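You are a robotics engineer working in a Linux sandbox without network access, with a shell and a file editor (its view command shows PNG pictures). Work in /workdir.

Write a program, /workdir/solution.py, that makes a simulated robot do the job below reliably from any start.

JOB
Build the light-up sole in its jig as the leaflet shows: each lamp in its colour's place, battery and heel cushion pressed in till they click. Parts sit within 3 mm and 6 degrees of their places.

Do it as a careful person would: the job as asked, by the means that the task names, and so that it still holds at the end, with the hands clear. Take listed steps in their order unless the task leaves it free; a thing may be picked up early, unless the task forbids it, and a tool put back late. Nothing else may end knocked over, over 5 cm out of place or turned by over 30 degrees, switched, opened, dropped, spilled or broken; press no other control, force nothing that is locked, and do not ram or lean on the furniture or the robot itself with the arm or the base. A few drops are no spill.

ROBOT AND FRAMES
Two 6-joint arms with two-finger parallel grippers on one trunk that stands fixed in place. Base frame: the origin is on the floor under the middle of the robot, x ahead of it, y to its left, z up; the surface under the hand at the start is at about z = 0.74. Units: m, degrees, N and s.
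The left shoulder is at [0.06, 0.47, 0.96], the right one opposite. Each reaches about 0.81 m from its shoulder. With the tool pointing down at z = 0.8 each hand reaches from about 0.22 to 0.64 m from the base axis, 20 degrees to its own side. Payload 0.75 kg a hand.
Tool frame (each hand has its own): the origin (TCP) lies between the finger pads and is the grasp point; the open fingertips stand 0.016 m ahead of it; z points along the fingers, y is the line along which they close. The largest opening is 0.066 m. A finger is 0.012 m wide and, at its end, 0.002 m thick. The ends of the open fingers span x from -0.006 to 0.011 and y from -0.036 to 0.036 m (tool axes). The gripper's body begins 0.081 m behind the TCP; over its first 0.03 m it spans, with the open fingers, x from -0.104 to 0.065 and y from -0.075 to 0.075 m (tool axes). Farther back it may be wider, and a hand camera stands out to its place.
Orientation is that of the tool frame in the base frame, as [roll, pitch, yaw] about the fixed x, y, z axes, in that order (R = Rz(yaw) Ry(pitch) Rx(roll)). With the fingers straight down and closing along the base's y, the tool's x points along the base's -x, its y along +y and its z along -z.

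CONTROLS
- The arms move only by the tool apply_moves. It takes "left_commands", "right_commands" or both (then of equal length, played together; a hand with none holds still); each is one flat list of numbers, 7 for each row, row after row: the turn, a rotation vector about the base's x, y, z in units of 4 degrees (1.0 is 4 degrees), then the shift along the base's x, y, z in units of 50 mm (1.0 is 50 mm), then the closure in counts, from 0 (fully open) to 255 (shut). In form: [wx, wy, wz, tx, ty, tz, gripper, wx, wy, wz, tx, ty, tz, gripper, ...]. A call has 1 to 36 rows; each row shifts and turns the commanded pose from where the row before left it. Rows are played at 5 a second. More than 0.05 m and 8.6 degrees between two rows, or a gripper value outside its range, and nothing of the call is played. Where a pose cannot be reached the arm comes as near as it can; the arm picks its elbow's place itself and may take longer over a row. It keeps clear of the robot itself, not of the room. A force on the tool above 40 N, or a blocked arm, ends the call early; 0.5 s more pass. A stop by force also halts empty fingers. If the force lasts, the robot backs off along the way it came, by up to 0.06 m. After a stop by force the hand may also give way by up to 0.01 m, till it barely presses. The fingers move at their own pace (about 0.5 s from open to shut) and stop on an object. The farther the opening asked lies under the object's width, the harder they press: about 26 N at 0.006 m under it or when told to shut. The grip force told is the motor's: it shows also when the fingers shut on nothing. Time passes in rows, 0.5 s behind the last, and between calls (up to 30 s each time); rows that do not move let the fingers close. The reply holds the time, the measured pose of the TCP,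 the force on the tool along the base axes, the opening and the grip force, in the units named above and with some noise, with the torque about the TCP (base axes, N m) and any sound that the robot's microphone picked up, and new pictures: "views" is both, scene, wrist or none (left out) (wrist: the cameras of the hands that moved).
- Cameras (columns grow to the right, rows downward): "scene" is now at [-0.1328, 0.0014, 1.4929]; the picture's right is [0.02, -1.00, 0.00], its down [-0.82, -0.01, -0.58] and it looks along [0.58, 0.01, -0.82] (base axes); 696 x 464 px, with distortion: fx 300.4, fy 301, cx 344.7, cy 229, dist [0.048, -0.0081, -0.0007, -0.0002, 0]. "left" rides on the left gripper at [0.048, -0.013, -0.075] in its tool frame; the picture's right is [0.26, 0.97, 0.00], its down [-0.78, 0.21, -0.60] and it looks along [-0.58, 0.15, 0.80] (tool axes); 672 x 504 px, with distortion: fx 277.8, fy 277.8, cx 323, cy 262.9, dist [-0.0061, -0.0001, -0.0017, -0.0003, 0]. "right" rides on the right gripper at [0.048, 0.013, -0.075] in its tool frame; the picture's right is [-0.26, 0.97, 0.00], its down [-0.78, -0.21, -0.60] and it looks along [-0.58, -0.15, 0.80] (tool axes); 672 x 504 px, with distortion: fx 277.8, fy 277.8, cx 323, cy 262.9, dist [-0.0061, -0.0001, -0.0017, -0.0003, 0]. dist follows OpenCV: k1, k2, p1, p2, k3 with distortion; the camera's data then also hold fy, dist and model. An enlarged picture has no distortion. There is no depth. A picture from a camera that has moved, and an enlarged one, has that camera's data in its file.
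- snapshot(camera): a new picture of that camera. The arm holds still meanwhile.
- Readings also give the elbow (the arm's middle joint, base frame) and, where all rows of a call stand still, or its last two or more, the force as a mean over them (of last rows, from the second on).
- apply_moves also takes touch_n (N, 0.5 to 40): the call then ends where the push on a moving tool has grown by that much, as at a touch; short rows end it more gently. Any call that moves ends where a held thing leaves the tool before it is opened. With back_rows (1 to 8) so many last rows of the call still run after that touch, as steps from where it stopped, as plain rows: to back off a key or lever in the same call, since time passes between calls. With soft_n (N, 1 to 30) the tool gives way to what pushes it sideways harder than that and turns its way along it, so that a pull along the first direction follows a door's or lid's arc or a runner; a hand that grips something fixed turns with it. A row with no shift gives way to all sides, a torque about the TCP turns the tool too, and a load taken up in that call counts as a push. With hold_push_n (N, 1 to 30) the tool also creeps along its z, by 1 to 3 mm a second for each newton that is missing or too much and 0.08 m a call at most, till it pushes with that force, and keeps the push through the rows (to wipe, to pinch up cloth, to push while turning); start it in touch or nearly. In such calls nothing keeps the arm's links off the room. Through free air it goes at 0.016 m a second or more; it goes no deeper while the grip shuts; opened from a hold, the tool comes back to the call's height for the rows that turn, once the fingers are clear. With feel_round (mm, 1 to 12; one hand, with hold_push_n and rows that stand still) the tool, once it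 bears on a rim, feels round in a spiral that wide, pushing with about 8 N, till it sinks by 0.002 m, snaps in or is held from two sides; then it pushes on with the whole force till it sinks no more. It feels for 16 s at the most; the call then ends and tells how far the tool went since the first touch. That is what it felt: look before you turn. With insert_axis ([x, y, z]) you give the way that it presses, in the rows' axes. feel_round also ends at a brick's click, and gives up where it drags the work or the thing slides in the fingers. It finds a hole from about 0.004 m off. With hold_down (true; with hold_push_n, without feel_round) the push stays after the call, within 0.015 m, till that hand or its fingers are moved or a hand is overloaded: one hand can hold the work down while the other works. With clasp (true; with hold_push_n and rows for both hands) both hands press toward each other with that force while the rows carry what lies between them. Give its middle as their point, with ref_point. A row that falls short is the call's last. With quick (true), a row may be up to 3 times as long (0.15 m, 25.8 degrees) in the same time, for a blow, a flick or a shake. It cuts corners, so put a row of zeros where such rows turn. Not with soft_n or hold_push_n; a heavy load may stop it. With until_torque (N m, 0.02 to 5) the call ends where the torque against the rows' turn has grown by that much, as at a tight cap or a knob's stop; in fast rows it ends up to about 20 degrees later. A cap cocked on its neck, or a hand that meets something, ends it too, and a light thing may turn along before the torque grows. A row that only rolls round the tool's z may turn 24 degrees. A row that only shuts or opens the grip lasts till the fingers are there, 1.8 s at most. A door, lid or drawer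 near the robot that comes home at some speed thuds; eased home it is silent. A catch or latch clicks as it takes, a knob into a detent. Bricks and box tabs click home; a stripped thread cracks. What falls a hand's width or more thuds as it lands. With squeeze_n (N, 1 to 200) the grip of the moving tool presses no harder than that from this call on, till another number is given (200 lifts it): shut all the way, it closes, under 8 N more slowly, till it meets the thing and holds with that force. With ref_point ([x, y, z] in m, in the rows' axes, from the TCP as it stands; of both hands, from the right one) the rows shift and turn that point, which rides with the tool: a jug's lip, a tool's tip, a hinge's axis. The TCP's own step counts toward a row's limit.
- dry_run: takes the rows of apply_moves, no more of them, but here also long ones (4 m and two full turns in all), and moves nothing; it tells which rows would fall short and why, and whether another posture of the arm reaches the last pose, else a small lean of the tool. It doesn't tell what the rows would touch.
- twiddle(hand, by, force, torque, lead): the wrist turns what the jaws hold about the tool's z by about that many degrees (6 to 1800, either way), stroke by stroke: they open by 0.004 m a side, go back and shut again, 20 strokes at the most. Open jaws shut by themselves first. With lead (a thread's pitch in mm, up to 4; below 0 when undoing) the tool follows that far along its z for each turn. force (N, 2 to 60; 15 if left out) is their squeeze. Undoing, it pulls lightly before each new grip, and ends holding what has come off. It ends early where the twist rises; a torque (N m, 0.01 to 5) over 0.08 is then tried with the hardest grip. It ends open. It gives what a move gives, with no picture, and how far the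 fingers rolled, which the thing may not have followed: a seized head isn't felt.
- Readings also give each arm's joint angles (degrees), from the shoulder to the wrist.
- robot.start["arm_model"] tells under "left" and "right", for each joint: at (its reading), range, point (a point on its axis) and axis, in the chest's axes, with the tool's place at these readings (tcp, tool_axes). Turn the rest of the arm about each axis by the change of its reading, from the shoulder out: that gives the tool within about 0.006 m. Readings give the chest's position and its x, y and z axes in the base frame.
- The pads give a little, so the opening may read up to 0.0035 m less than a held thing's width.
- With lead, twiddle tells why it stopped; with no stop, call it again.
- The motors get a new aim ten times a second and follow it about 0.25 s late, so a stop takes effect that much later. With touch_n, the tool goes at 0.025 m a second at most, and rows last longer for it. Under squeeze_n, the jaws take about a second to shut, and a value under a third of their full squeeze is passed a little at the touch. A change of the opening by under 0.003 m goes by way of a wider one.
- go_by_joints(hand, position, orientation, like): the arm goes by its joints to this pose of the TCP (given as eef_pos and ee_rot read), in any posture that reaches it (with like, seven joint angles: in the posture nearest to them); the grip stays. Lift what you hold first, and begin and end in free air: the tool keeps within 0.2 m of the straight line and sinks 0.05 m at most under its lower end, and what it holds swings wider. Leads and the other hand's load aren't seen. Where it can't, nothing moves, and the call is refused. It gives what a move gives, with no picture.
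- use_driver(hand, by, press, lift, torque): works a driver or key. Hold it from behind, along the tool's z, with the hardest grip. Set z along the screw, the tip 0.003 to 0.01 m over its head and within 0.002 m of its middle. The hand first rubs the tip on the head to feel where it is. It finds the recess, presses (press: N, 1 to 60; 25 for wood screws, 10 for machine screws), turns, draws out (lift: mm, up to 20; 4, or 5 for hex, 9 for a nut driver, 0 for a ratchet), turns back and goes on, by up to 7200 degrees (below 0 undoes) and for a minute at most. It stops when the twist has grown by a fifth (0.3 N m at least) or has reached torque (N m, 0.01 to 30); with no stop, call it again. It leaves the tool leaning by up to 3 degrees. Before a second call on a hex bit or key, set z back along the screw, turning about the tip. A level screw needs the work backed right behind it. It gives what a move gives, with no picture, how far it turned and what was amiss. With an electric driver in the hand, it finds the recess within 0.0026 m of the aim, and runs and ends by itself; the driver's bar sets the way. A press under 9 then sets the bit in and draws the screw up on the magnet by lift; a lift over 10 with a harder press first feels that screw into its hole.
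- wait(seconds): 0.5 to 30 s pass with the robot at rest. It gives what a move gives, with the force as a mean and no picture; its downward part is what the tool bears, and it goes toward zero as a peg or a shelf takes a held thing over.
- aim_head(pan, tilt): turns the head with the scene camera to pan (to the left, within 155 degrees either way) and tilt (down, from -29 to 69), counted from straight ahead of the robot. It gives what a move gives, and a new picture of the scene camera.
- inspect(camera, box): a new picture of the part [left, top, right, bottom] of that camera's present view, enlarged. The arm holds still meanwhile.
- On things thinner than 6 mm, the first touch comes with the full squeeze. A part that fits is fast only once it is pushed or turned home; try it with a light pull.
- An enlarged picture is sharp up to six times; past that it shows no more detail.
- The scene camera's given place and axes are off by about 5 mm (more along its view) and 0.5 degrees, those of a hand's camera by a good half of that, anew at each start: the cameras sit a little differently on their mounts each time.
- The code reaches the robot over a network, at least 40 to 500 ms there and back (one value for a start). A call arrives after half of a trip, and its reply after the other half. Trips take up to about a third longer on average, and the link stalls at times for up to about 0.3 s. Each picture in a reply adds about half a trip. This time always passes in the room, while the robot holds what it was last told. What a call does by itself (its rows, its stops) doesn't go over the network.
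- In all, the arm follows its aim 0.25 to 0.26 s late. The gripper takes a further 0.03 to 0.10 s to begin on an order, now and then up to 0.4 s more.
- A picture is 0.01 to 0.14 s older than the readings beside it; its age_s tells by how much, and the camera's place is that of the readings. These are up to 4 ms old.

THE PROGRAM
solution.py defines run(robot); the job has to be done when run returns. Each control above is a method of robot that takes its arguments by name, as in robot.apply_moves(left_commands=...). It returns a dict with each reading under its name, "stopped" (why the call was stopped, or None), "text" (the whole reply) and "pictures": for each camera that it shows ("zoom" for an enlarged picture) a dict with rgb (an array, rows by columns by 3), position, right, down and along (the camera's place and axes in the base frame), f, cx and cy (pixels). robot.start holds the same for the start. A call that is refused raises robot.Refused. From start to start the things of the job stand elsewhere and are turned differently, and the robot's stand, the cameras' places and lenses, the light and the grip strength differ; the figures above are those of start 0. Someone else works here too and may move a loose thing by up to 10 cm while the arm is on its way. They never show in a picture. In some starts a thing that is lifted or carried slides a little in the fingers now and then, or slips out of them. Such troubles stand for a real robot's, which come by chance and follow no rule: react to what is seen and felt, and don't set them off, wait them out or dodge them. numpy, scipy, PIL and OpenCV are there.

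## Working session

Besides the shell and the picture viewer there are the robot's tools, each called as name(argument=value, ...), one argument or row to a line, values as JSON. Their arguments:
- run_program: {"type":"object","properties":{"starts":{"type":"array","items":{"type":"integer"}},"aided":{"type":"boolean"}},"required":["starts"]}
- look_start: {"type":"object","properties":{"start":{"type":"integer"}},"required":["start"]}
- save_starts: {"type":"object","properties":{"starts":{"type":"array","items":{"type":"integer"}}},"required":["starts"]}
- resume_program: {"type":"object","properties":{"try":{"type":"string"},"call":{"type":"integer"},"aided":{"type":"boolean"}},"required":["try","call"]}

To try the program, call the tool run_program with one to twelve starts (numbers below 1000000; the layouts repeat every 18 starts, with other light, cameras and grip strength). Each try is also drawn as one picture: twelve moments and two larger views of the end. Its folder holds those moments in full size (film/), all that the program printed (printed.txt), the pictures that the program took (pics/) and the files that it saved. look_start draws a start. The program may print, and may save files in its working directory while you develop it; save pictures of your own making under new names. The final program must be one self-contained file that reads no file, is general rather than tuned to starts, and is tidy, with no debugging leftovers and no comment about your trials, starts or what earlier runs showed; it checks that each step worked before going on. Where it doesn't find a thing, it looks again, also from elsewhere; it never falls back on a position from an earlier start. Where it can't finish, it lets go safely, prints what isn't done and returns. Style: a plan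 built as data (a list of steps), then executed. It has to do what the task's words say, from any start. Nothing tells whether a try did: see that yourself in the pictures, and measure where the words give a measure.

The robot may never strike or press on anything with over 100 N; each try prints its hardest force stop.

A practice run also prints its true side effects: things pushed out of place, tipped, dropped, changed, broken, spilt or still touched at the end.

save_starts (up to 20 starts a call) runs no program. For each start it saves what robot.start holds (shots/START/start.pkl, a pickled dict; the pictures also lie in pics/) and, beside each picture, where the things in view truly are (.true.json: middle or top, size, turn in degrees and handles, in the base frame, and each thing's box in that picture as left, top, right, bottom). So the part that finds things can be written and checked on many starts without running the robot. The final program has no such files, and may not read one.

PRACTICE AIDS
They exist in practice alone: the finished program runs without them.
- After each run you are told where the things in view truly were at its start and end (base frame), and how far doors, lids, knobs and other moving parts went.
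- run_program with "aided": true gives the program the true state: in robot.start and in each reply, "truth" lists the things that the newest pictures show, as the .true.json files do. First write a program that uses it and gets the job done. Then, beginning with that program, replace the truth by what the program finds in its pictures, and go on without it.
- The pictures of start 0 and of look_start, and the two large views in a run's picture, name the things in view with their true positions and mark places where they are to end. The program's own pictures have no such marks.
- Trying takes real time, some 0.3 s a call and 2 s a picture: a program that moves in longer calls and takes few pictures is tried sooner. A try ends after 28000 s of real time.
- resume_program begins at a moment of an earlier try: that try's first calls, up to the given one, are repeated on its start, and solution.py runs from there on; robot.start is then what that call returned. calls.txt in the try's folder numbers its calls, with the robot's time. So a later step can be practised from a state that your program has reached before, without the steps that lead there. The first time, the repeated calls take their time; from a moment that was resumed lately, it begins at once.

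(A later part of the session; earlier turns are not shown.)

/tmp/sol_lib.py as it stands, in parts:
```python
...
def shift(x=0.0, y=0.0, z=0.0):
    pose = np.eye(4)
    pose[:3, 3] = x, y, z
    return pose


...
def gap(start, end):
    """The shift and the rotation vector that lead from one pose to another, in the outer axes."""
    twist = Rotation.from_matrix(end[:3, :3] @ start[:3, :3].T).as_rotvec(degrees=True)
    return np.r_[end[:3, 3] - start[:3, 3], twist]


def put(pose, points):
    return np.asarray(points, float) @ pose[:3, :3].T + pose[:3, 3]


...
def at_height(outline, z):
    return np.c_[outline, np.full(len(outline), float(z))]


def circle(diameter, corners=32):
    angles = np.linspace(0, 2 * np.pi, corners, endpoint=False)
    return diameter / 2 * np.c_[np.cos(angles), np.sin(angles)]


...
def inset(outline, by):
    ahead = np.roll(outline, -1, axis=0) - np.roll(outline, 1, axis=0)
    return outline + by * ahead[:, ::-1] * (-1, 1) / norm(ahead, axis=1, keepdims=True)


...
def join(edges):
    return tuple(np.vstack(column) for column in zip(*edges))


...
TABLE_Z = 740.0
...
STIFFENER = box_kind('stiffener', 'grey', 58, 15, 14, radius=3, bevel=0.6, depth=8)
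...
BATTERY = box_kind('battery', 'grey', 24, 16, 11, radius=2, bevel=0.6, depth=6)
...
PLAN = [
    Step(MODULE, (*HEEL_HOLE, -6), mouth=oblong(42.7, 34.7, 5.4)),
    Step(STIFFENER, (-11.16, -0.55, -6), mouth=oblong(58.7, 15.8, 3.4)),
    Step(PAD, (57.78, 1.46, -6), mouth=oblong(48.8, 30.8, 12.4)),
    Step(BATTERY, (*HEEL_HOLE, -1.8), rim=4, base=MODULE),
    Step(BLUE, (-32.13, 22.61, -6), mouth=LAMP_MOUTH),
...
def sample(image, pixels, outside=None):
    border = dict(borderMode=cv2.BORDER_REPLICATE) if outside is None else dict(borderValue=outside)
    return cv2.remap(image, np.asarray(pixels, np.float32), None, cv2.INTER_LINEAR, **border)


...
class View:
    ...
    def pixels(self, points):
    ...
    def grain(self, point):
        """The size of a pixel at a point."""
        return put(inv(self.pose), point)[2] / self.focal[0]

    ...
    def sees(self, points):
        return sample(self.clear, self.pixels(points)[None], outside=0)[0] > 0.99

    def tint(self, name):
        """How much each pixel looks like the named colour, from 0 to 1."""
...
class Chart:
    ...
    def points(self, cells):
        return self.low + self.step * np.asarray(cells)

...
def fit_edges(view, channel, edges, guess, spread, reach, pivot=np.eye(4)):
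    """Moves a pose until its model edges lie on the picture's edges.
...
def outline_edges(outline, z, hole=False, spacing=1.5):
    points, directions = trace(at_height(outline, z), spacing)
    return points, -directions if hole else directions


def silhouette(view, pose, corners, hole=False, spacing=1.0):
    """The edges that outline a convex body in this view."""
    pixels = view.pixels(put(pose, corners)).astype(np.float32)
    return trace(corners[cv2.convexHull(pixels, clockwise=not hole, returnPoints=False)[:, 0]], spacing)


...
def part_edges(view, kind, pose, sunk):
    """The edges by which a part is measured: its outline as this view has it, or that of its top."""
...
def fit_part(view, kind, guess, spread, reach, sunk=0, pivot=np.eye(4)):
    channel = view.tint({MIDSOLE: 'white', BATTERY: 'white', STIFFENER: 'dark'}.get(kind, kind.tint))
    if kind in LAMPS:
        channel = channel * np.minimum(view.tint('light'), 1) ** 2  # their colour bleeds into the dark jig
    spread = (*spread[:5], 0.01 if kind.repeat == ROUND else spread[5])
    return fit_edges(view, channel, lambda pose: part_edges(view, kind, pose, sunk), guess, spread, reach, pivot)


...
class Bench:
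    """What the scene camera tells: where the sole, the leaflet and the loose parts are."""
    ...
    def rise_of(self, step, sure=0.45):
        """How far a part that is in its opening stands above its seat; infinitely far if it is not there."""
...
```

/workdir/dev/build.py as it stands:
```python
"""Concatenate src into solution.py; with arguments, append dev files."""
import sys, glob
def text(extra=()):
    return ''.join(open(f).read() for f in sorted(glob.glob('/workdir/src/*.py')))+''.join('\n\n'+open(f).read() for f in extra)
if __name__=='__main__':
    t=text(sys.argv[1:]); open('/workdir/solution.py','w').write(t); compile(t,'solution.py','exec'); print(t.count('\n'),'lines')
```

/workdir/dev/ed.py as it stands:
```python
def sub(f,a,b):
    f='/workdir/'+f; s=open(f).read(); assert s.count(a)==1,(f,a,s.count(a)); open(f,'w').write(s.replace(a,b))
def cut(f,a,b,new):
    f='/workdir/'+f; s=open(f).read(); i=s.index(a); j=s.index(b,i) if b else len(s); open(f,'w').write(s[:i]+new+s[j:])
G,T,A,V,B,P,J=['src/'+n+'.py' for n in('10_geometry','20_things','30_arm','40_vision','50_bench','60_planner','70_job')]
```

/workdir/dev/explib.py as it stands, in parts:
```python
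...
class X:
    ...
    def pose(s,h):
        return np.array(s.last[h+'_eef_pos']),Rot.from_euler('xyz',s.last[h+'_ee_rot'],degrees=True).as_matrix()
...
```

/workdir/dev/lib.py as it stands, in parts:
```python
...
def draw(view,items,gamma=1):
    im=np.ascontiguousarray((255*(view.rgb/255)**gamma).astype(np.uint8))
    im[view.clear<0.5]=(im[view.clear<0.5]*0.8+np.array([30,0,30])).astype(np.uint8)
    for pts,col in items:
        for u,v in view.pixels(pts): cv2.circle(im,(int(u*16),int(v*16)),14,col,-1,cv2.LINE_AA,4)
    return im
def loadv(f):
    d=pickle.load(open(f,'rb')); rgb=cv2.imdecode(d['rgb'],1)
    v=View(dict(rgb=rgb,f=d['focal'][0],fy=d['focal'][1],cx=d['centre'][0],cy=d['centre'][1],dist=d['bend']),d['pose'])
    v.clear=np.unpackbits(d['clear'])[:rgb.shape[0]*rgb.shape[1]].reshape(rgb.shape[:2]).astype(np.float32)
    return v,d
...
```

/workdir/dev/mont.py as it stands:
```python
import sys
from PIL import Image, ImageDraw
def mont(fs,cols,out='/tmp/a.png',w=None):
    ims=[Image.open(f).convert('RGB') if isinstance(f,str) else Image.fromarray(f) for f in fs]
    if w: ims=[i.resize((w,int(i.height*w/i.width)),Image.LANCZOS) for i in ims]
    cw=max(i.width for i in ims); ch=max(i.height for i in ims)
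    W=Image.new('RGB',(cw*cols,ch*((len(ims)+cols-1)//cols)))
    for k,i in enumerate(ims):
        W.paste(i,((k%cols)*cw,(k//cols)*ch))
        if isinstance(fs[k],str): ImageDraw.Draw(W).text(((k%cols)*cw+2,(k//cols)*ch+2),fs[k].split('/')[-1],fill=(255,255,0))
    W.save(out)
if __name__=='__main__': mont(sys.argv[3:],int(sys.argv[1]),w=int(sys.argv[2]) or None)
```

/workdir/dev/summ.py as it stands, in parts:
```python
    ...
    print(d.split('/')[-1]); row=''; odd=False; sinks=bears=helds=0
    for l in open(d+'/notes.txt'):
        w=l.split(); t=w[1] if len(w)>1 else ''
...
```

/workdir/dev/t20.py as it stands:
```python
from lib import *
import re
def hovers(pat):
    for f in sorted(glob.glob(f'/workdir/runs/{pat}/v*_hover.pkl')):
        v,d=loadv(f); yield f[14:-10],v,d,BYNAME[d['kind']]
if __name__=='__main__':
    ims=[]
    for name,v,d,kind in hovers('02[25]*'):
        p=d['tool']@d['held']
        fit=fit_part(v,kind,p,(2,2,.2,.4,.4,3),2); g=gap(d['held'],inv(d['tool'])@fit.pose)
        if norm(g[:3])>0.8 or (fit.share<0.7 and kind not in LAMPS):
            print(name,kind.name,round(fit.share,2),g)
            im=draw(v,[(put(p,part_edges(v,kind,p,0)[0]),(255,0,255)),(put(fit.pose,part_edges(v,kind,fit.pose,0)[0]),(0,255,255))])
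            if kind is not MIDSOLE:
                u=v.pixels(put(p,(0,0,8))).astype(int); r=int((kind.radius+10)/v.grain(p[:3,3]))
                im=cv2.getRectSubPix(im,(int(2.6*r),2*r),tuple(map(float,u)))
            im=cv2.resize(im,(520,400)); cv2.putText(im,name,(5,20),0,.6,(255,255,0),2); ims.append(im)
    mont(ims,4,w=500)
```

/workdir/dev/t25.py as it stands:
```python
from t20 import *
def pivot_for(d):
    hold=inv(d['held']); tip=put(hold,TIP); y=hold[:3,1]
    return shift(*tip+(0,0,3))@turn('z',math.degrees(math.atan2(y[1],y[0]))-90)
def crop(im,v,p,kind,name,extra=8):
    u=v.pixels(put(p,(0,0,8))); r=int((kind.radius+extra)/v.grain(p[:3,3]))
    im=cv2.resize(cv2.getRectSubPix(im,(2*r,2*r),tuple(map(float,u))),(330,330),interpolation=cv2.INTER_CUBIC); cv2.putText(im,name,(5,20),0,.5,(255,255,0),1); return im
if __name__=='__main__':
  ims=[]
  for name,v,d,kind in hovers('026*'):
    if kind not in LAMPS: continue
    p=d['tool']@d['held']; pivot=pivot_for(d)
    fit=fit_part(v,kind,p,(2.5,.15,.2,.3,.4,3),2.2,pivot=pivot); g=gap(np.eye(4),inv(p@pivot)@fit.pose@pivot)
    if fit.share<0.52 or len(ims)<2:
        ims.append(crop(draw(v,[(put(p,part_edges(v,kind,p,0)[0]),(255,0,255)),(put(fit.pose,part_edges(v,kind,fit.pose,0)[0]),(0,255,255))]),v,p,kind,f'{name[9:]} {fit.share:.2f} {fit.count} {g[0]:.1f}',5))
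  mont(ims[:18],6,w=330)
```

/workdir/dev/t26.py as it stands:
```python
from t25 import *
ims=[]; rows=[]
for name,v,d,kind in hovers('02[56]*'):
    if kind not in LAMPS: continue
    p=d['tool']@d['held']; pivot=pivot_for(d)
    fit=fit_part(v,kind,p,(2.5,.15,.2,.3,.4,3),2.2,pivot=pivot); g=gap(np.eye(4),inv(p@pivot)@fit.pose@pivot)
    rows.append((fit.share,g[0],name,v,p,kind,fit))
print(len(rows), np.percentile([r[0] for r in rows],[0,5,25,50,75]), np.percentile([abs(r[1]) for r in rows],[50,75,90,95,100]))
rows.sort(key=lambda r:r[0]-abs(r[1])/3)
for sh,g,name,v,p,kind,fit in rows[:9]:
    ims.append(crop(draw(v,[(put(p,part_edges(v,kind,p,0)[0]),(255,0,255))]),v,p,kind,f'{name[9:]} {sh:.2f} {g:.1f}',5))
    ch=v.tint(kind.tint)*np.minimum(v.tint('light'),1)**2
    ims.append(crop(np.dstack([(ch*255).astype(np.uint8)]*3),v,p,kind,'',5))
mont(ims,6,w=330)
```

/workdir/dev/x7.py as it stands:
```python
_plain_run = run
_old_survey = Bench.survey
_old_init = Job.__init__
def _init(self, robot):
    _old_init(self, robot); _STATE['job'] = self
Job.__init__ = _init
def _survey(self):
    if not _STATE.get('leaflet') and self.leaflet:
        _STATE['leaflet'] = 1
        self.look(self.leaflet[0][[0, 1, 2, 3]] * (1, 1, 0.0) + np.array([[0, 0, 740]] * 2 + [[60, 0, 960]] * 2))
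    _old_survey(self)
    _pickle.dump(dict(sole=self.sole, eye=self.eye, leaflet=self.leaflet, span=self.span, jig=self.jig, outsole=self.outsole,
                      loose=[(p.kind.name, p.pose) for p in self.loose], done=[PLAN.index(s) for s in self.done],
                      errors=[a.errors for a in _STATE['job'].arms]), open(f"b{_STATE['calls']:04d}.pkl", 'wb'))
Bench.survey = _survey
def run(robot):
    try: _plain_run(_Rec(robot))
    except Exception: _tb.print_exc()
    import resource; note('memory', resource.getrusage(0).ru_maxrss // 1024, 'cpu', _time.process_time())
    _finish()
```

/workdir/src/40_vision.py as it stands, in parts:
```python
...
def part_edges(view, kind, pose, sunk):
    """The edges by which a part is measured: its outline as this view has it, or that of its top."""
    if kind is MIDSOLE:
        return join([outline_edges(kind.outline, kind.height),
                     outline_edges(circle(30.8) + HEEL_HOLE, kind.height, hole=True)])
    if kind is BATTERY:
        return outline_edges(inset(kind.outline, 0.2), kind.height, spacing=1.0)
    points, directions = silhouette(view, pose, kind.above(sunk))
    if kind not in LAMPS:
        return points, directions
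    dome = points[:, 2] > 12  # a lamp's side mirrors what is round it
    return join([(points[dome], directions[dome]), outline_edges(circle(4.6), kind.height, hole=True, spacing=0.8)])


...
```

View /tmp/a.png

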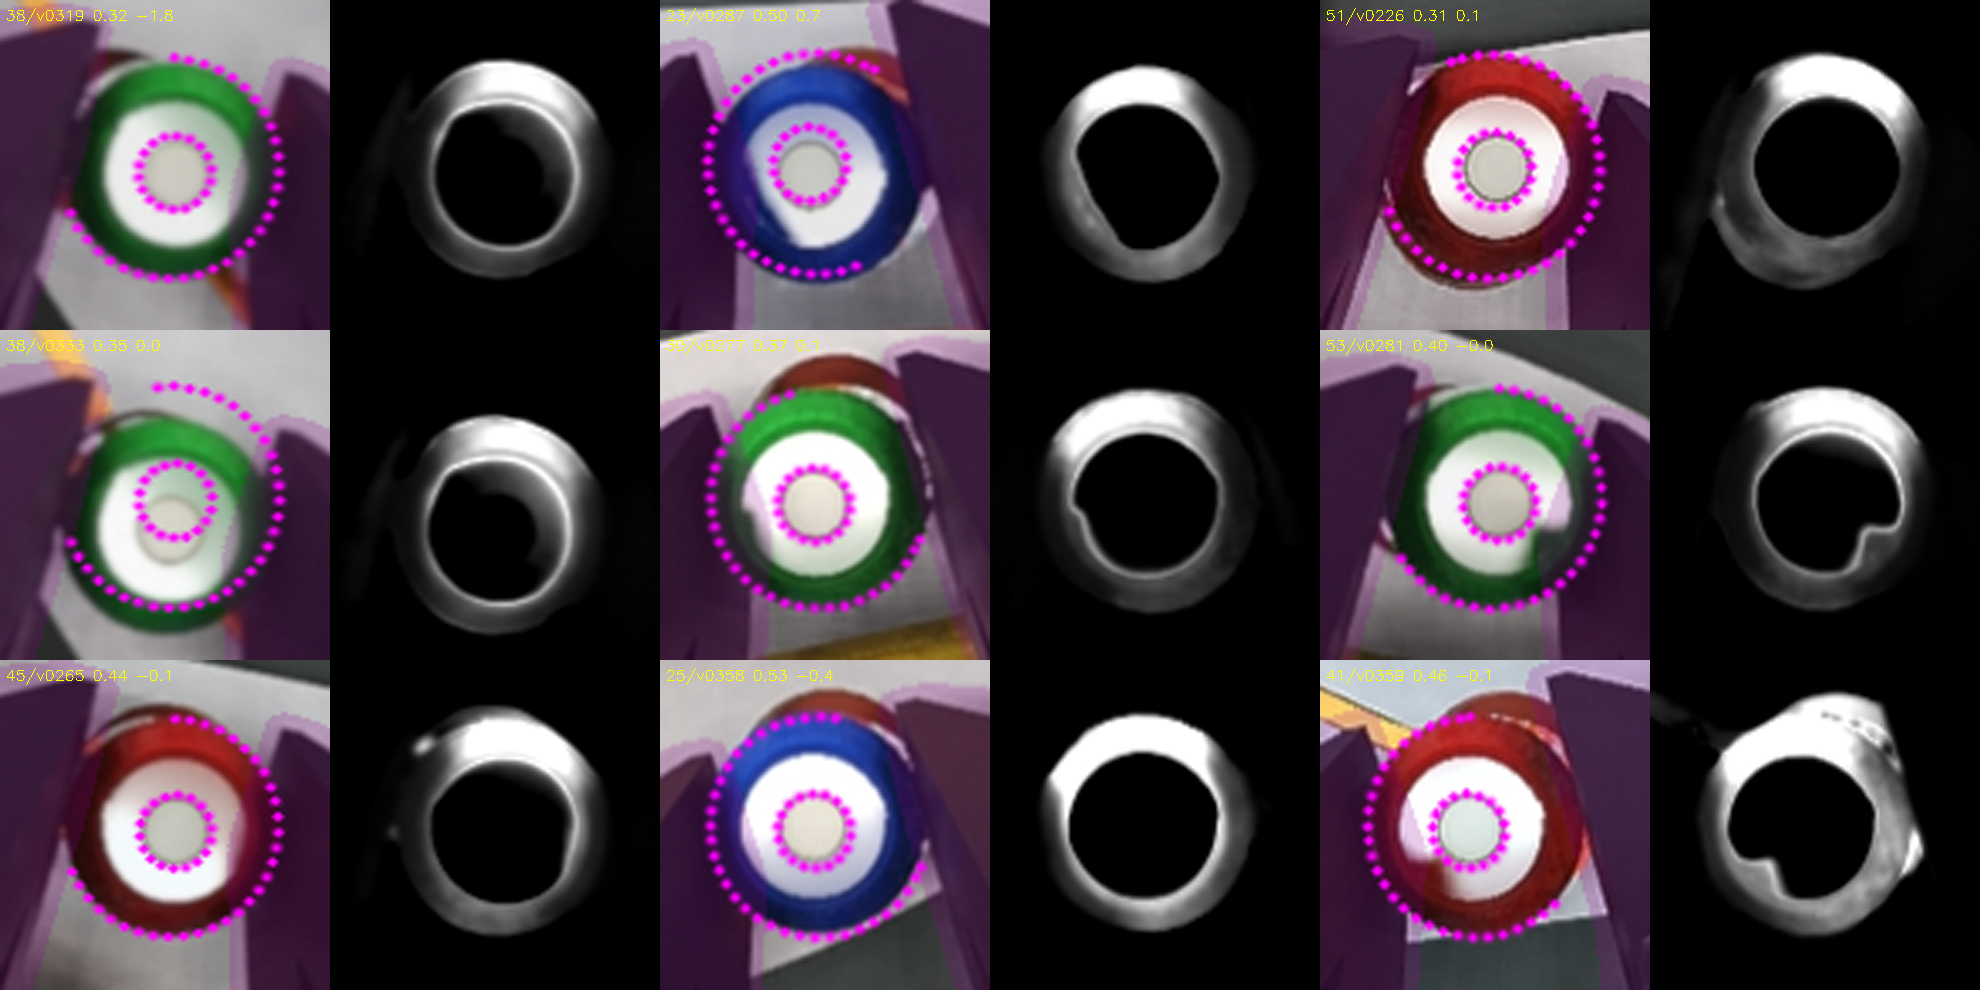

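```bash
cd /workdir/dev; python3 - <<'EOF'
from ed import *
sub(V,"""    return join([(points[dome], directions[dome]), outline_edges(circle(4.6), kind.height, hole=True, spacing=0.8)])
""","""    glare = np.median(sample(view.tint(kind.tint), view.pixels(put(pose, at_height(circle(7), kind.height)))[None])) < 0.4
    white = circle(9 if glare else 4.6)  # its whole top, or only the spot in the middle
    return join([(points[dome], directions[dome]), outline_edges(white, kind.height, hole=True, spacing=0.8)])
""")
EOF
python3 t26.py
```

```text
141 [0.65 0.73 0.88 0.96 1.  ] [0.07 0.16 0.27 0.35 1.75]
```

View /tmp/a.png

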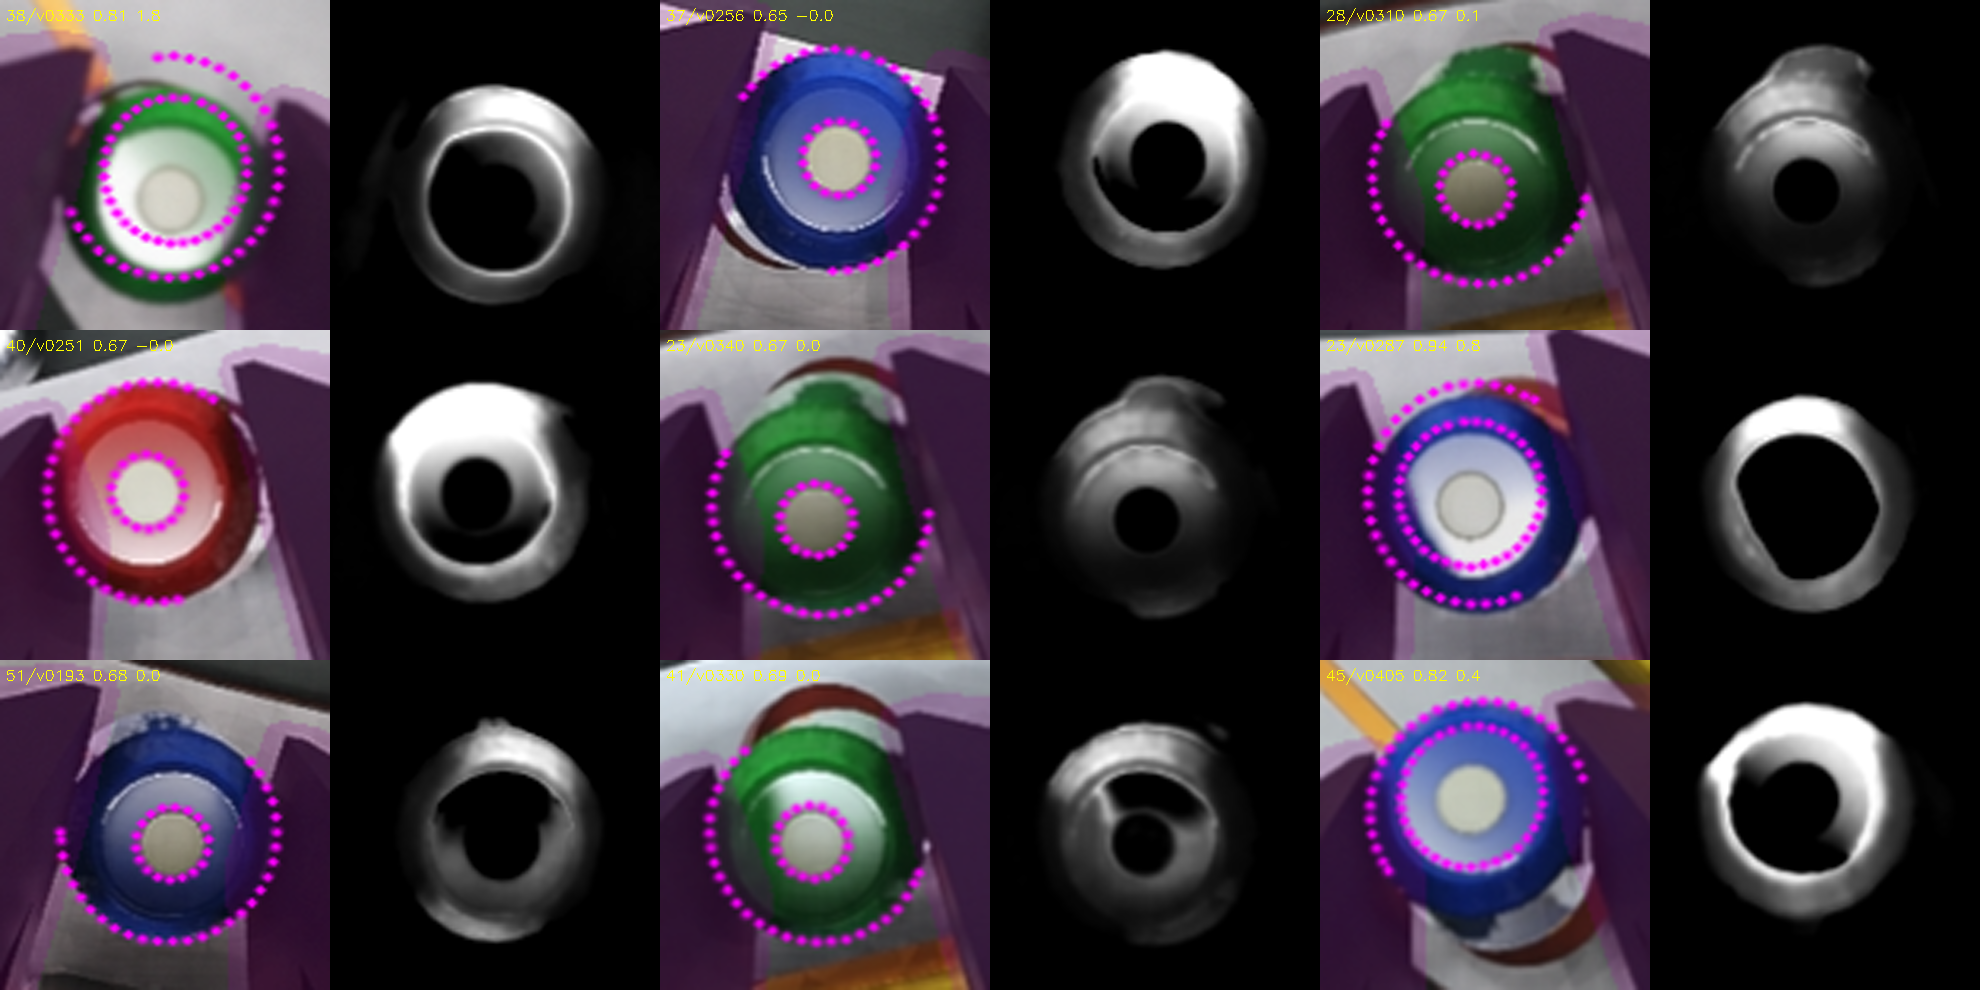

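```bash
cd /workdir/dev; cat > t27.py <<'EOF'
from t25 import *
import re
# seated lamp checks
res=[]
for f in sorted(glob.glob('/workdir/runs/026*/v*_check.pkl')):
    v,d=loadv(f); b=Bench.__new__(Bench); b.close_up=v; b.sole=d['sole']
    if d['done']!=10: continue
    for s in PLAN[4:10]:
        kind,seat=s.kind,b.seat(s)
        fit=fit_part(v,kind,seat,(0.7,0.3,4,.5,.5,1),3,s.depth); r=b.rise_of(s)
        res.append((fit.share,r.low,r.high))
res=np.array(res); print(len(res),np.percentile(res,[0,5,50,95,100],axis=0))
ims=[]
for name,v,d,kind in hovers('02[56]*'):
    if kind is not STIFFENER: continue
    p=d['tool']@d['held']; pivot=pivot_for(d)
    fit=fit_part(v,kind,p,(2.5,.15,.2,.3,.4,3),2.2,pivot=pivot); g=gap(np.eye(4),inv(p@pivot)@fit.pose@pivot)
    print(name,round(fit.share,2),g,d.get('grip'))
    if norm(g[:3])>0.8:
        run=name.split('/')[0]; n=int(name.split('/v')[1][:4])
        prev=[f for f in sorted(glob.glob(f'/workdir/runs/{run}/v*_left.pkl')+glob.glob(f'/workdir/runs/{run}/v*_right.pkl')) if int(f.split('/v')[-1][:4])<n][-1]
        v2,d2=loadv(prev); h2=inv(d['tool'])@fit.pose
        for vv,tool in ((v2,d2['tool']),(v,d['tool'])):
            a,b=tool@d['held'],tool@h2
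            ims.append(cv2.resize(crop(draw(vv,[(put(a,part_edges(vv,kind,a,0)[0]),(255,0,255)),(put(b,part_edges(vv,kind,b,0)[0]),(0,255,255))],0.7),vv,a,kind,name[9:],5),(330,330)))
mont(ims[:12],4,w=480)
EOF
python3 t27.py
```

```text
180 [[ 0.   -0.22 -0.2 ]
 [ 0.   -0.13 -0.09]
 [ 1.    0.27  0.3 ]
 [ 1.     nan   nan]
 [ 1.     nan   nan]]
025_start18/v0098 0.84 [ 1.73  0.    0.12  0.04 -0.49  0.03] None
025_start18/v0127 0.76 [ 1.53 -0.03  0.02 -0.04 -0.15  0.29] None
025_start23/v0131 0.79 [ 0.16 -0.06  0.11 -0.01  0.04 -0.75] None
025_start24/v0108 0.71 [ 0.14 -0.15 -0.08 -0.03  0.09  0.37] None
025_start28/v0118 0.82 [ 0.19  0.02  0.09 -0.09 -0.15 -0.39] None
025_start30/v0096 0.82 [ 1.37 -0.    0.01  0.04 -0.07 -0.  ] None
025_start31/v0097 0.78 [ 0.09  0.05 -0.03 -0.08  0.2   0.55] None
025_start33/v0085 0.88 [ 0.38 -0.37  0.09  0.12 -0.38  0.09] None
025_start37/v0097 0.73 [-0.12 -0.15 -0.01  0.04  0.07  0.08] None
025_start39/v0090 0.7 [ 0.2  -0.14 -0.02 -0.04 -0.03  0.04] None
025_start45/v0097 0.62 [ 0.24 -0.03  0.08  0.11 -0.12  0.87] None
025_start47/v0087 0.68 [ 0.2   0.19  0.03 -0.02  0.11  0.02] None
026_start23/v0132 0.79 [ 0.1  -0.08  0.08 -0.02  0.02 -0.67] (0, 0, 0, 15, 8, False)
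026_start25/v0102 0.79 [ 0.28 -0.08 -0.2  -0.07 -0.22  0.56] (0, 0, 0, 15, 8, False)
026_start38/v0090 0.81 [ 0.13  0.17  0.19  0.11 -0.28  0.64] (0, 0, 0, 15, 8, False)
026_start40/v0091 0.84 [ 1.87 -0.01  0.14  0.02 -0.53  0.08] (0, 0, 90, 58, 8, True)
026_start41/v0132 0.85 [-0.04 -0.17  0.12 -0.09  0.   -0.39] (0, 0, 0, 15, 8, False)
026_start44/v0093 0.98 [ 0.16  0.    0.03 -0.12  0.01  0.26] (0, 0, 90, 58, 8, True)
026_start48/v0089 0.92 [ 0.73 -0.04 -0.01 -0.01  0.01  0.15] (0, 0, 90, 58, 8, True)
026_start50/v0092 0.77 [ 0.03 -0.5  -0.14 -0.05 -0.17 -0.84] (0, 0, 0, 15, 8, False)
026_start51/v0089 0.89 [ 0.01 -0.1   0.18  0.15 -0.26  0.37] (0, 0, 0, 15, 8, False)
026_start52/v0091 0.67 [-0.01 -0.11  0.02 -0.03  0.    0.46] (0, 0, 0, 15, 8, False)
026_start53/v0092 0.78 [ 0.29 -0.33  0.01  0.07 -0.16  0.84] (0, 0, 0, 15, 8, False)
026_start54/v0089 0.93 [ 1.81 -0.01  0.11  0.01 -0.45  0.2 ] (0, 0, 90, 58, 8, True)
numpy/lib/_function_base_impl.py:4671: RuntimeWarning: invalid value encountered in subtract
  diff_b_a = subtract(b, a)
```

View /tmp/a.png

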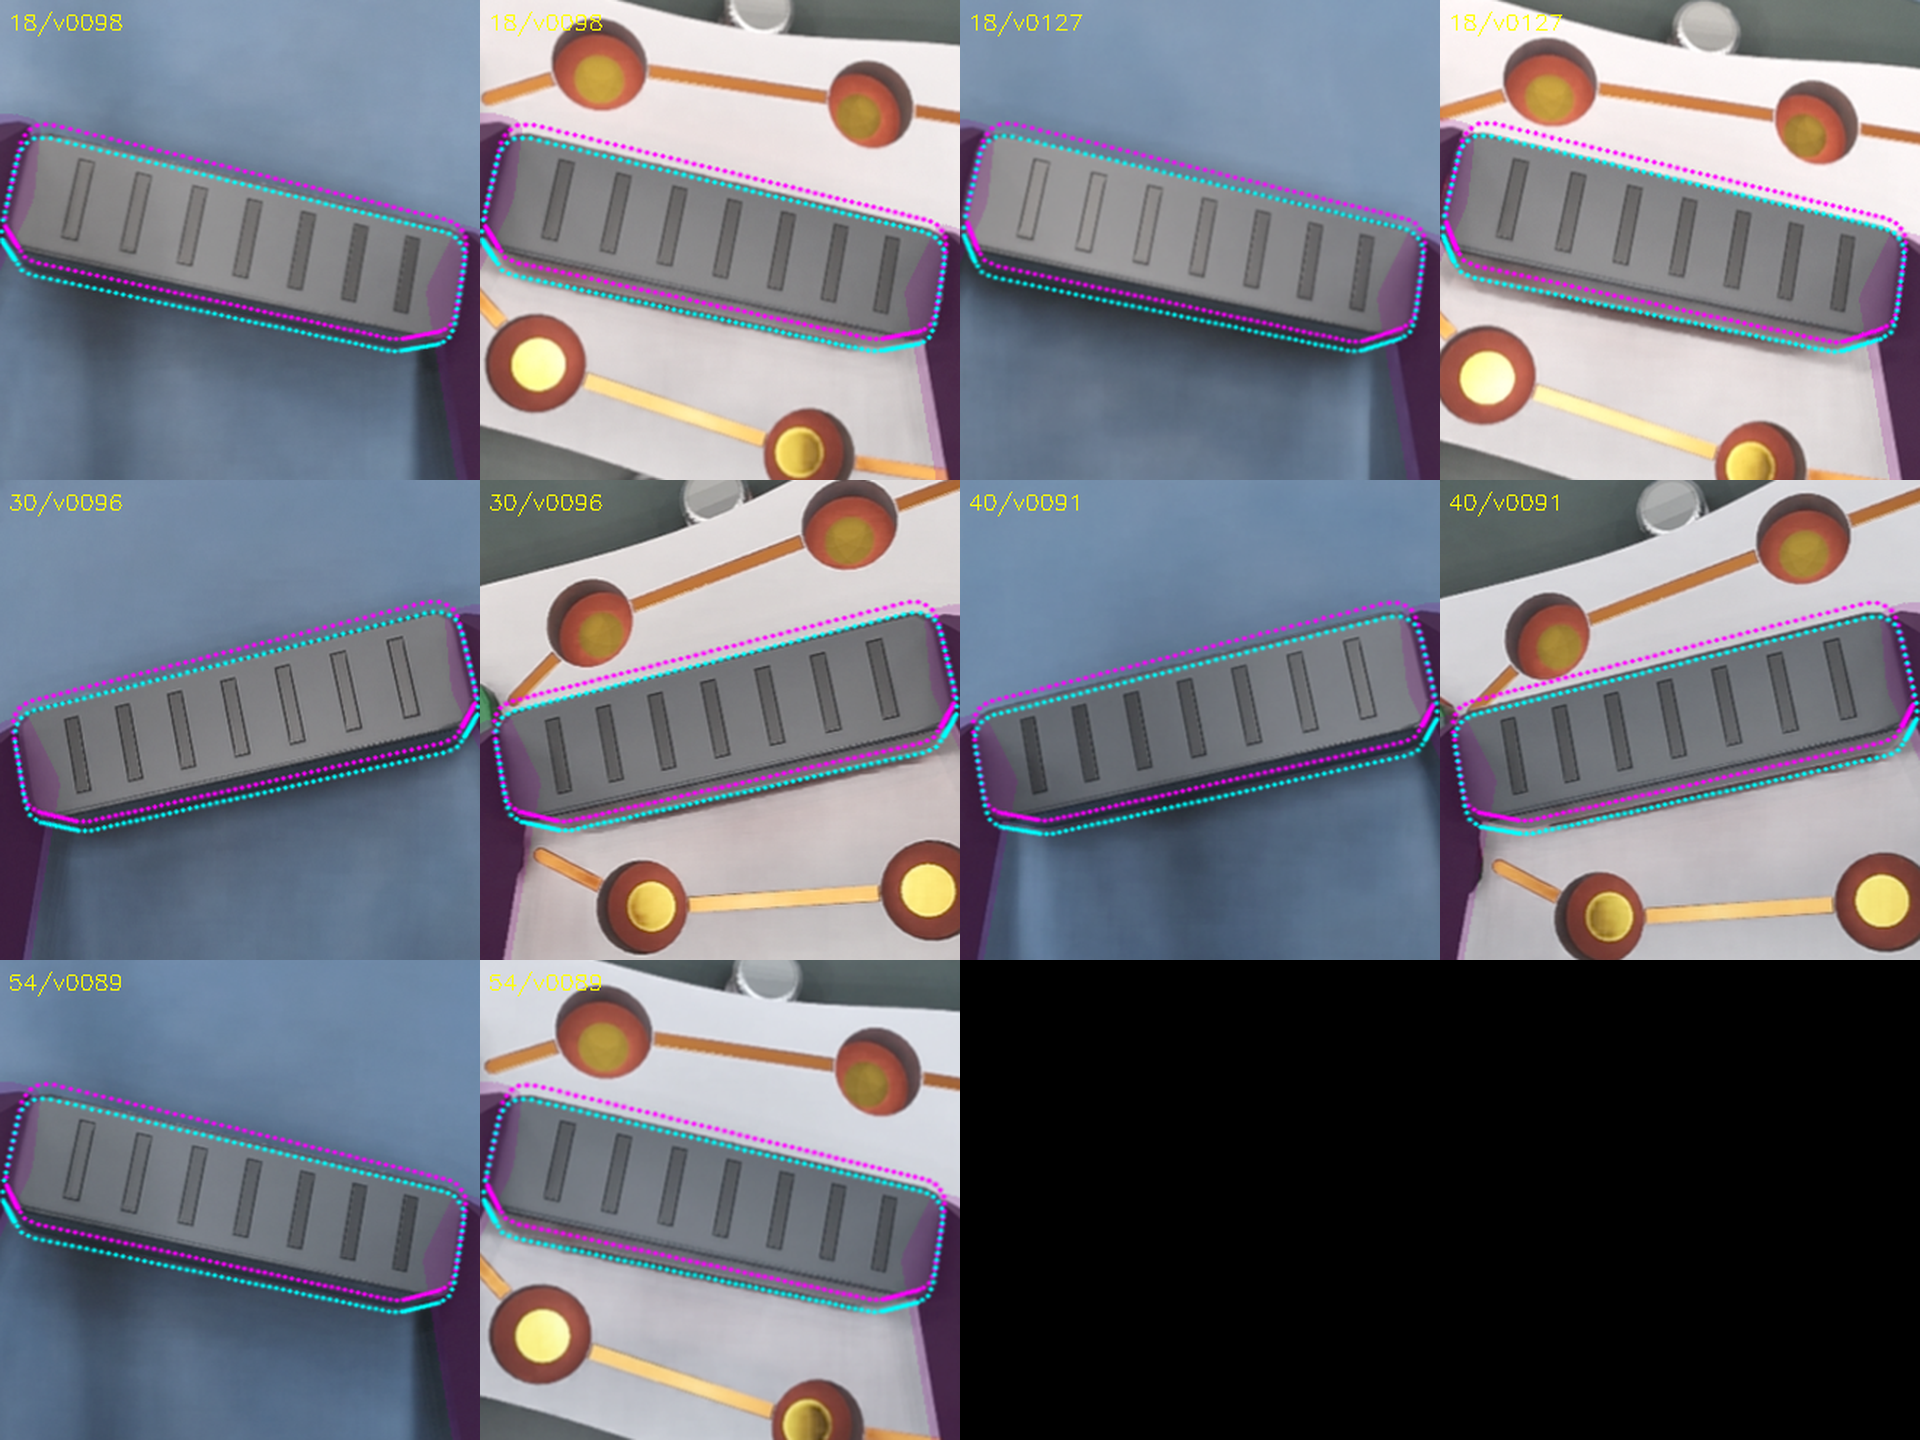

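```bash
cd /workdir/dev; cat > t28.py <<'EOF'
from t25 import *
def chan(v,mode):
    v.tint('grey')
    if mode==0: return v.tint('dark')
    low=cv2.GaussianBlur(v.rgb,(0,0),.7).min(axis=2); high=cv2.GaussianBlur(v.rgb,(0,0),.7).max(axis=2)
    table=np.median(high/ np.maximum(v.tint('light'),1e-3))
    ref=max(np.percentile(low,99.5),1.4*table)
    return np.minimum(v.tint('grey'),np.clip(2.6-3.2*low/ref,0,1))
kind=STIFFENER
E={'sil':lambda v:(lambda pose:silhouette(v,pose,kind.corners)),'top':lambda v:(lambda pose:outline_edges(inset(kind.outline,0.2),kind.height-0.2,spacing=1.0))}
R={}
for name,v,d,k in hovers('02[56]*'):
    if k is not STIFFENER: continue
    p=d['tool']@d['held']; pivot=pivot_for(d)
    ref=fit_part(v,kind,p,(2.5,.15,.2,.3,.4,3),2.2,pivot=pivot); h=inv(d['tool'])@ref.pose
    run=name.split('/')[0]; n=int(name.split('/v')[1][:4])
    prev=[f for f in sorted(glob.glob(f'/workdir/runs/{run}/v*_left.pkl')+glob.glob(f'/workdir/runs/{run}/v*_right.pkl')) if int(f.split('/v')[-1][:4])<n-1][-1]
    v2,d2=loadv(prev); out=name[9:]
    for mode in (0,1):
      for e in E:
        row=[]
        for vv,tool in ((v2,d2['tool']),(v,d['tool'])):
            c=chan(vv,mode)
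            for dx in (-1,1):
                g0=tool@h@pivot@shift(dx)@inv(pivot)
                fit=fit_edges(vv,c,E[e](vv),g0,(2.5,.15,.2,.3,.4,3),2.2,pivot); g=gap(np.eye(4),inv(tool@h@pivot)@fit.pose@pivot)
                row.append((fit.share,norm(put(fit.pose,kind.top)-put(tool@h,kind.top),axis=1).max()))
        R.setdefault((mode,e),[]).append(row)
for k,r in R.items():
    r=np.array(r); print(k,'pick share',np.percentile(r[:,:2,0],[0,50]),'err',np.percentile(r[:,:2,1],[50,90,100]),' hover share',np.percentile(r[:,2:,0],[0,50]),'err',np.percentile(r[:,2:,1],[50,90,100]))
EOF
python3 t28.py
```

```text
(0, 'sil') pick share [0.25 0.87] err [0.4  1.46 2.7 ]  hover share [0.62 0.79] err [0.14 0.39 0.77]
(0, 'top') pick share [0.81 0.97] err [0.44 0.73 0.95]  hover share [0.06 0.67] err [0.3  0.75 3.09]
(1, 'sil') pick share [0.36 0.87] err [0.37 1.43 1.88]  hover share [0.62 0.78] err [0.16 0.39 0.77]
(1, 'top') pick share [0.8  0.99] err [0.39 0.69 1.  ]  hover share [0.06 0.65] err [0.32 0.75 3.09]
```

```bash
cd /workdir/dev; python3 - <<'EOF'
from ed import *
sub(V,"""    if kind is BATTERY:
        return outline_edges(inset(kind.outline, 0.2), kind.height, spacing=1.0)
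""","""    if kind is BATTERY or kind is STIFFENER and pose[2, 3] < TABLE_Z + 4:  # their sides mirror the table
        return outline_edges(inset(kind.outline, 0.2), kind.height, spacing=1.0)
""")
EOF
ls ../runs/026_start23 | grep -v '^v\|^b'; cat > t29.py <<'EOF'
from t25 import *
kind=STIFFENER
E={'sil':lambda v:(lambda pose:silhouette(v,pose,kind.corners)),'top':lambda v:(lambda pose:outline_edges(inset(kind.outline,0.2),kind.height,spacing=1.0))}
for run in sorted(glob.glob('/workdir/runs/02[56]*')):
    bf=sorted(glob.glob(run+'/b*.pkl'))[0]; n=int(bf[-8:-4]); b=pickle.load(open(bf,'rb'))
    ps=[p for k,p in b['loose'] if k=='stiffener']
    if not ps: print(run,'none'); continue
    out=run[-11:]
    for m in (n-2,n-1):
        v,d=loadv(f'{run}/v{m:04d}_scene.pkl')
        if not v.sees(put(ps[0],kind.corners)).all(): continue
        for e in E:
            fit=fit_edges(v,v.tint('dark'),E[e](v),ps[0],(3,3,.01,.01,.01,8),2.5); out+=f' | {e} {fit.share:.2f} {gap(ps[0],fit.pose)[[0,1,5]]}'
        break
    l=[l for l in open(run+'/notes.txt') if ' loose stiffener' in l]
    print(out, l[0].split(']')[-2] if l else '')
EOF
python3 t29.py
```

```text
calls.txt
film
film.png
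log.pkl
notes.txt
pics
printed.txt
solution.py
025_start18 | sil 0.86 [-0.01  0.   -0.01] | top 0.65 [-3.08 -1.22 -0.7 ]  [-0.66  0.28 -0.39
025_start23 | sil 0.74 [-0.05 -0.01  0.01] | top 0.99 [-3.19 -0.26  0.04]  [0.01 0.1  0.41
025_start24 | sil 0.88 [-0. -0. -0.] | top 0.94 [-2.4  -2.34  0.38]  [-1.71 -0.3  -0.  
025_start25 | sil 0.80 [-0.   -0.   -0.01] | top 0.71 [-5.15 -2.22  1.52] 
025_start28 | sil 0.90 [ 0.17 -0.01  0.  ] | top 0.59 [-1.67 -0.49 -0.09]  [-1.79 -0.91  0.16
/workdir/runs/025_start30 none
025_start31 | sil 0.84 [-0.   -0.    0.01] | top 0.92 [-3.23 -1.51  0.49]  [-1.96  0.06  0.35
025_start33 | sil 0.89 [ 0. -0.  0.] | top 0.68 [-3.34 -1.34  0.33]  [-1.42 -0.09  0.07
025_start37 | sil 0.80 [ 0.01  0.   -0.02] | top 0.82 [-4.74 -2.25  0.17]  [-1.51 -1.31 -0.42
025_start39 | sil 0.89 [0. 0. 0.] | top 0.91 [-1.72 -1.81  0.43]  [-1.41 -0.74  0.28
025_start45 | sil 0.88 [ 0. -0. -0.] | top 0.58 [-2.58 -1.07 -0.34]  [-1.48 -0.27  0.37
025_start47 | sil 0.90 [ 0. -0. -0.] | top 0.89 [-2.95 -0.25  0.34]  [-1.44 -0.97 -0.06
026_start23 | sil 0.75 [-0.04 -0.01  0.01] | top 0.99 [-3.14 -0.23  0.03]  [0.23 0.06 0.3 
026_start25 | sil 0.82 [ 0.22 -0.02 -0.26] | top 0.72 [-5.07 -2.1   0.73]  [-1.24 -1.03 -0.72
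026_start38 | sil 0.89 [0. 0. 0.] | top 0.82 [-4.81 -3.42 -0.28]  [-1.86 -0.42  0.24
026_start40 | sil 0.76 [ 0.01 -0.   -0.  ] | top 0.97 [-3.27 -0.14 -0.19]  [-2.05 -0.43 -0.03
026_start41 | sil 0.74 [ 0.08  0.02 -0.01] | top 0.97 [-3.76 -0.39  0.15]  [-0.3  -0.11  0.66
026_start44 | sil 0.85 [-0.    0.    0.02] | top 0.94 [-2.41 -1.53 -0.07]  [-1.5   0.12  0.26
026_start48 | sil 0.90 [0.09 0.06 0.16] | top 0.60 [-2.67  0.05  0.11]  [-0.53 -1.48  0.34
026_start50 | sil 0.90 [-0.01  0.    0.  ] | top 0.96 [-2.82 -0.9   0.33]  [-1.23 -0.95  0.16
026_start51 | sil 0.86 [-0.   -0.   -0.01] | top 0.94 [-2.57 -1.38 -0.37]  [-1.11 -0.11  0.04
026_start52 | sil 0.83 [-0.06 -0.15 -0.13] | top 0.96 [-2.31 -0.44  0.01]  [-1.88 -0.2  -0.1 
026_start53 | sil 0.88 [ 0. -0.  0.] | top 0.61 [-1.3  -0.87 -0.5 ]  [-1.73 -0.59  0.4 
026_start54 | sil 0.83 [ 0.   -0.   -0.01] | top 0.53 [-3.01 -1.14 -0.85]  [-0.94  0.71 -0.84
```

```bash
cd /workdir/dev; python3 - <<'EOF'
from ed import *
sub(V,"""    if kind is BATTERY or kind is STIFFENER and pose[2, 3] < TABLE_Z + 4:  # their sides mirror the table
""","""    mirrors_table = kind is STIFFENER and pose[2, 3] < TABLE_Z + 4 and view.grain(pose[:3, 3]) < 0.5
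    if kind is BATTERY or mirrors_table:
""")
EOF
cat > t30.py <<'EOF'
from lib import *
ims=[]
for run in ['025_start25','025_start28','025_start47','025_start30','025_start31','026_start54']:
    run='/workdir/runs/'+run
    bf=sorted(glob.glob(run+'/b*.pkl'))[0]; n=int(bf[-8:-4])
    v,d=loadv(f'{run}/v{n-3:04d}_scene.pkl'); im=np.ascontiguousarray(v.rgb.astype(np.uint8)); cv2.putText(im,run[-7:],(5,20),0,.6,(255,255,0),2); ims.append(im)
mont(ims,3,w=660)
EOF
python3 t30.py
```

```text
(no output)
```

View /tmp/a.png

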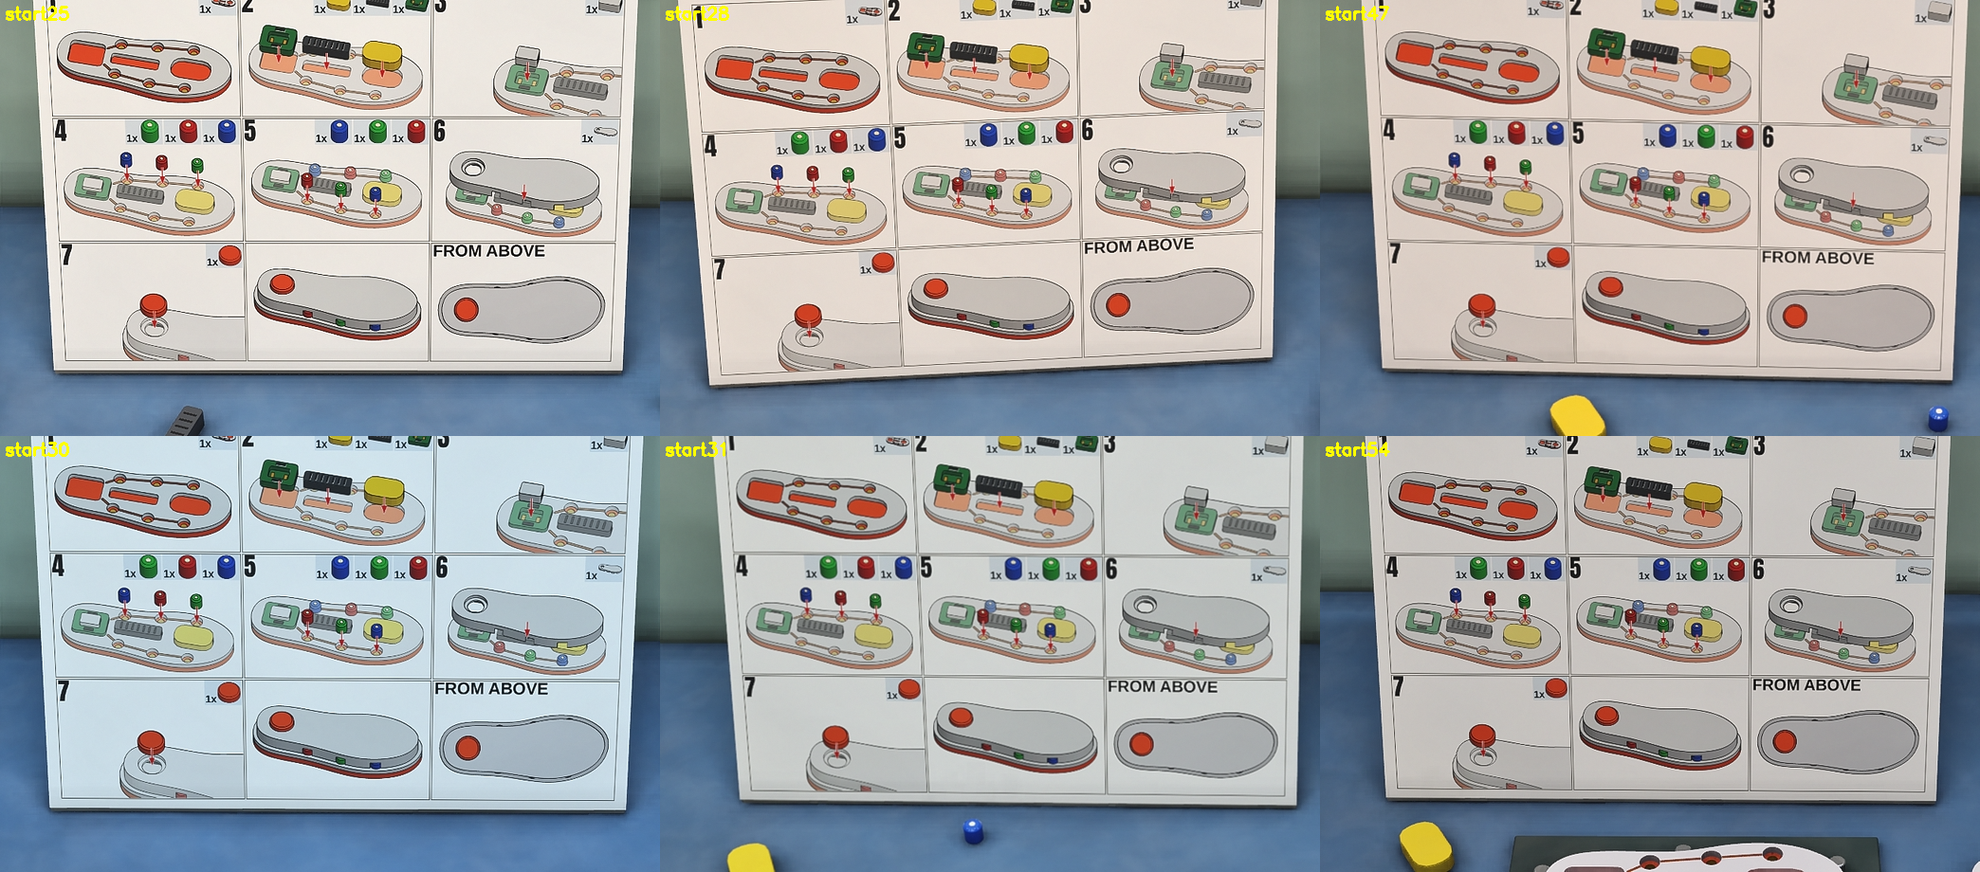

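```bash
cd /workdir; python3 dev/build.py dev/hook.py dev/x7.py; cp -r src /tmp/src_v4; df -h /workdir | tail -1
```

```text
1668 lines
/dev/vda        252G  8.0G   74G  10% /
```

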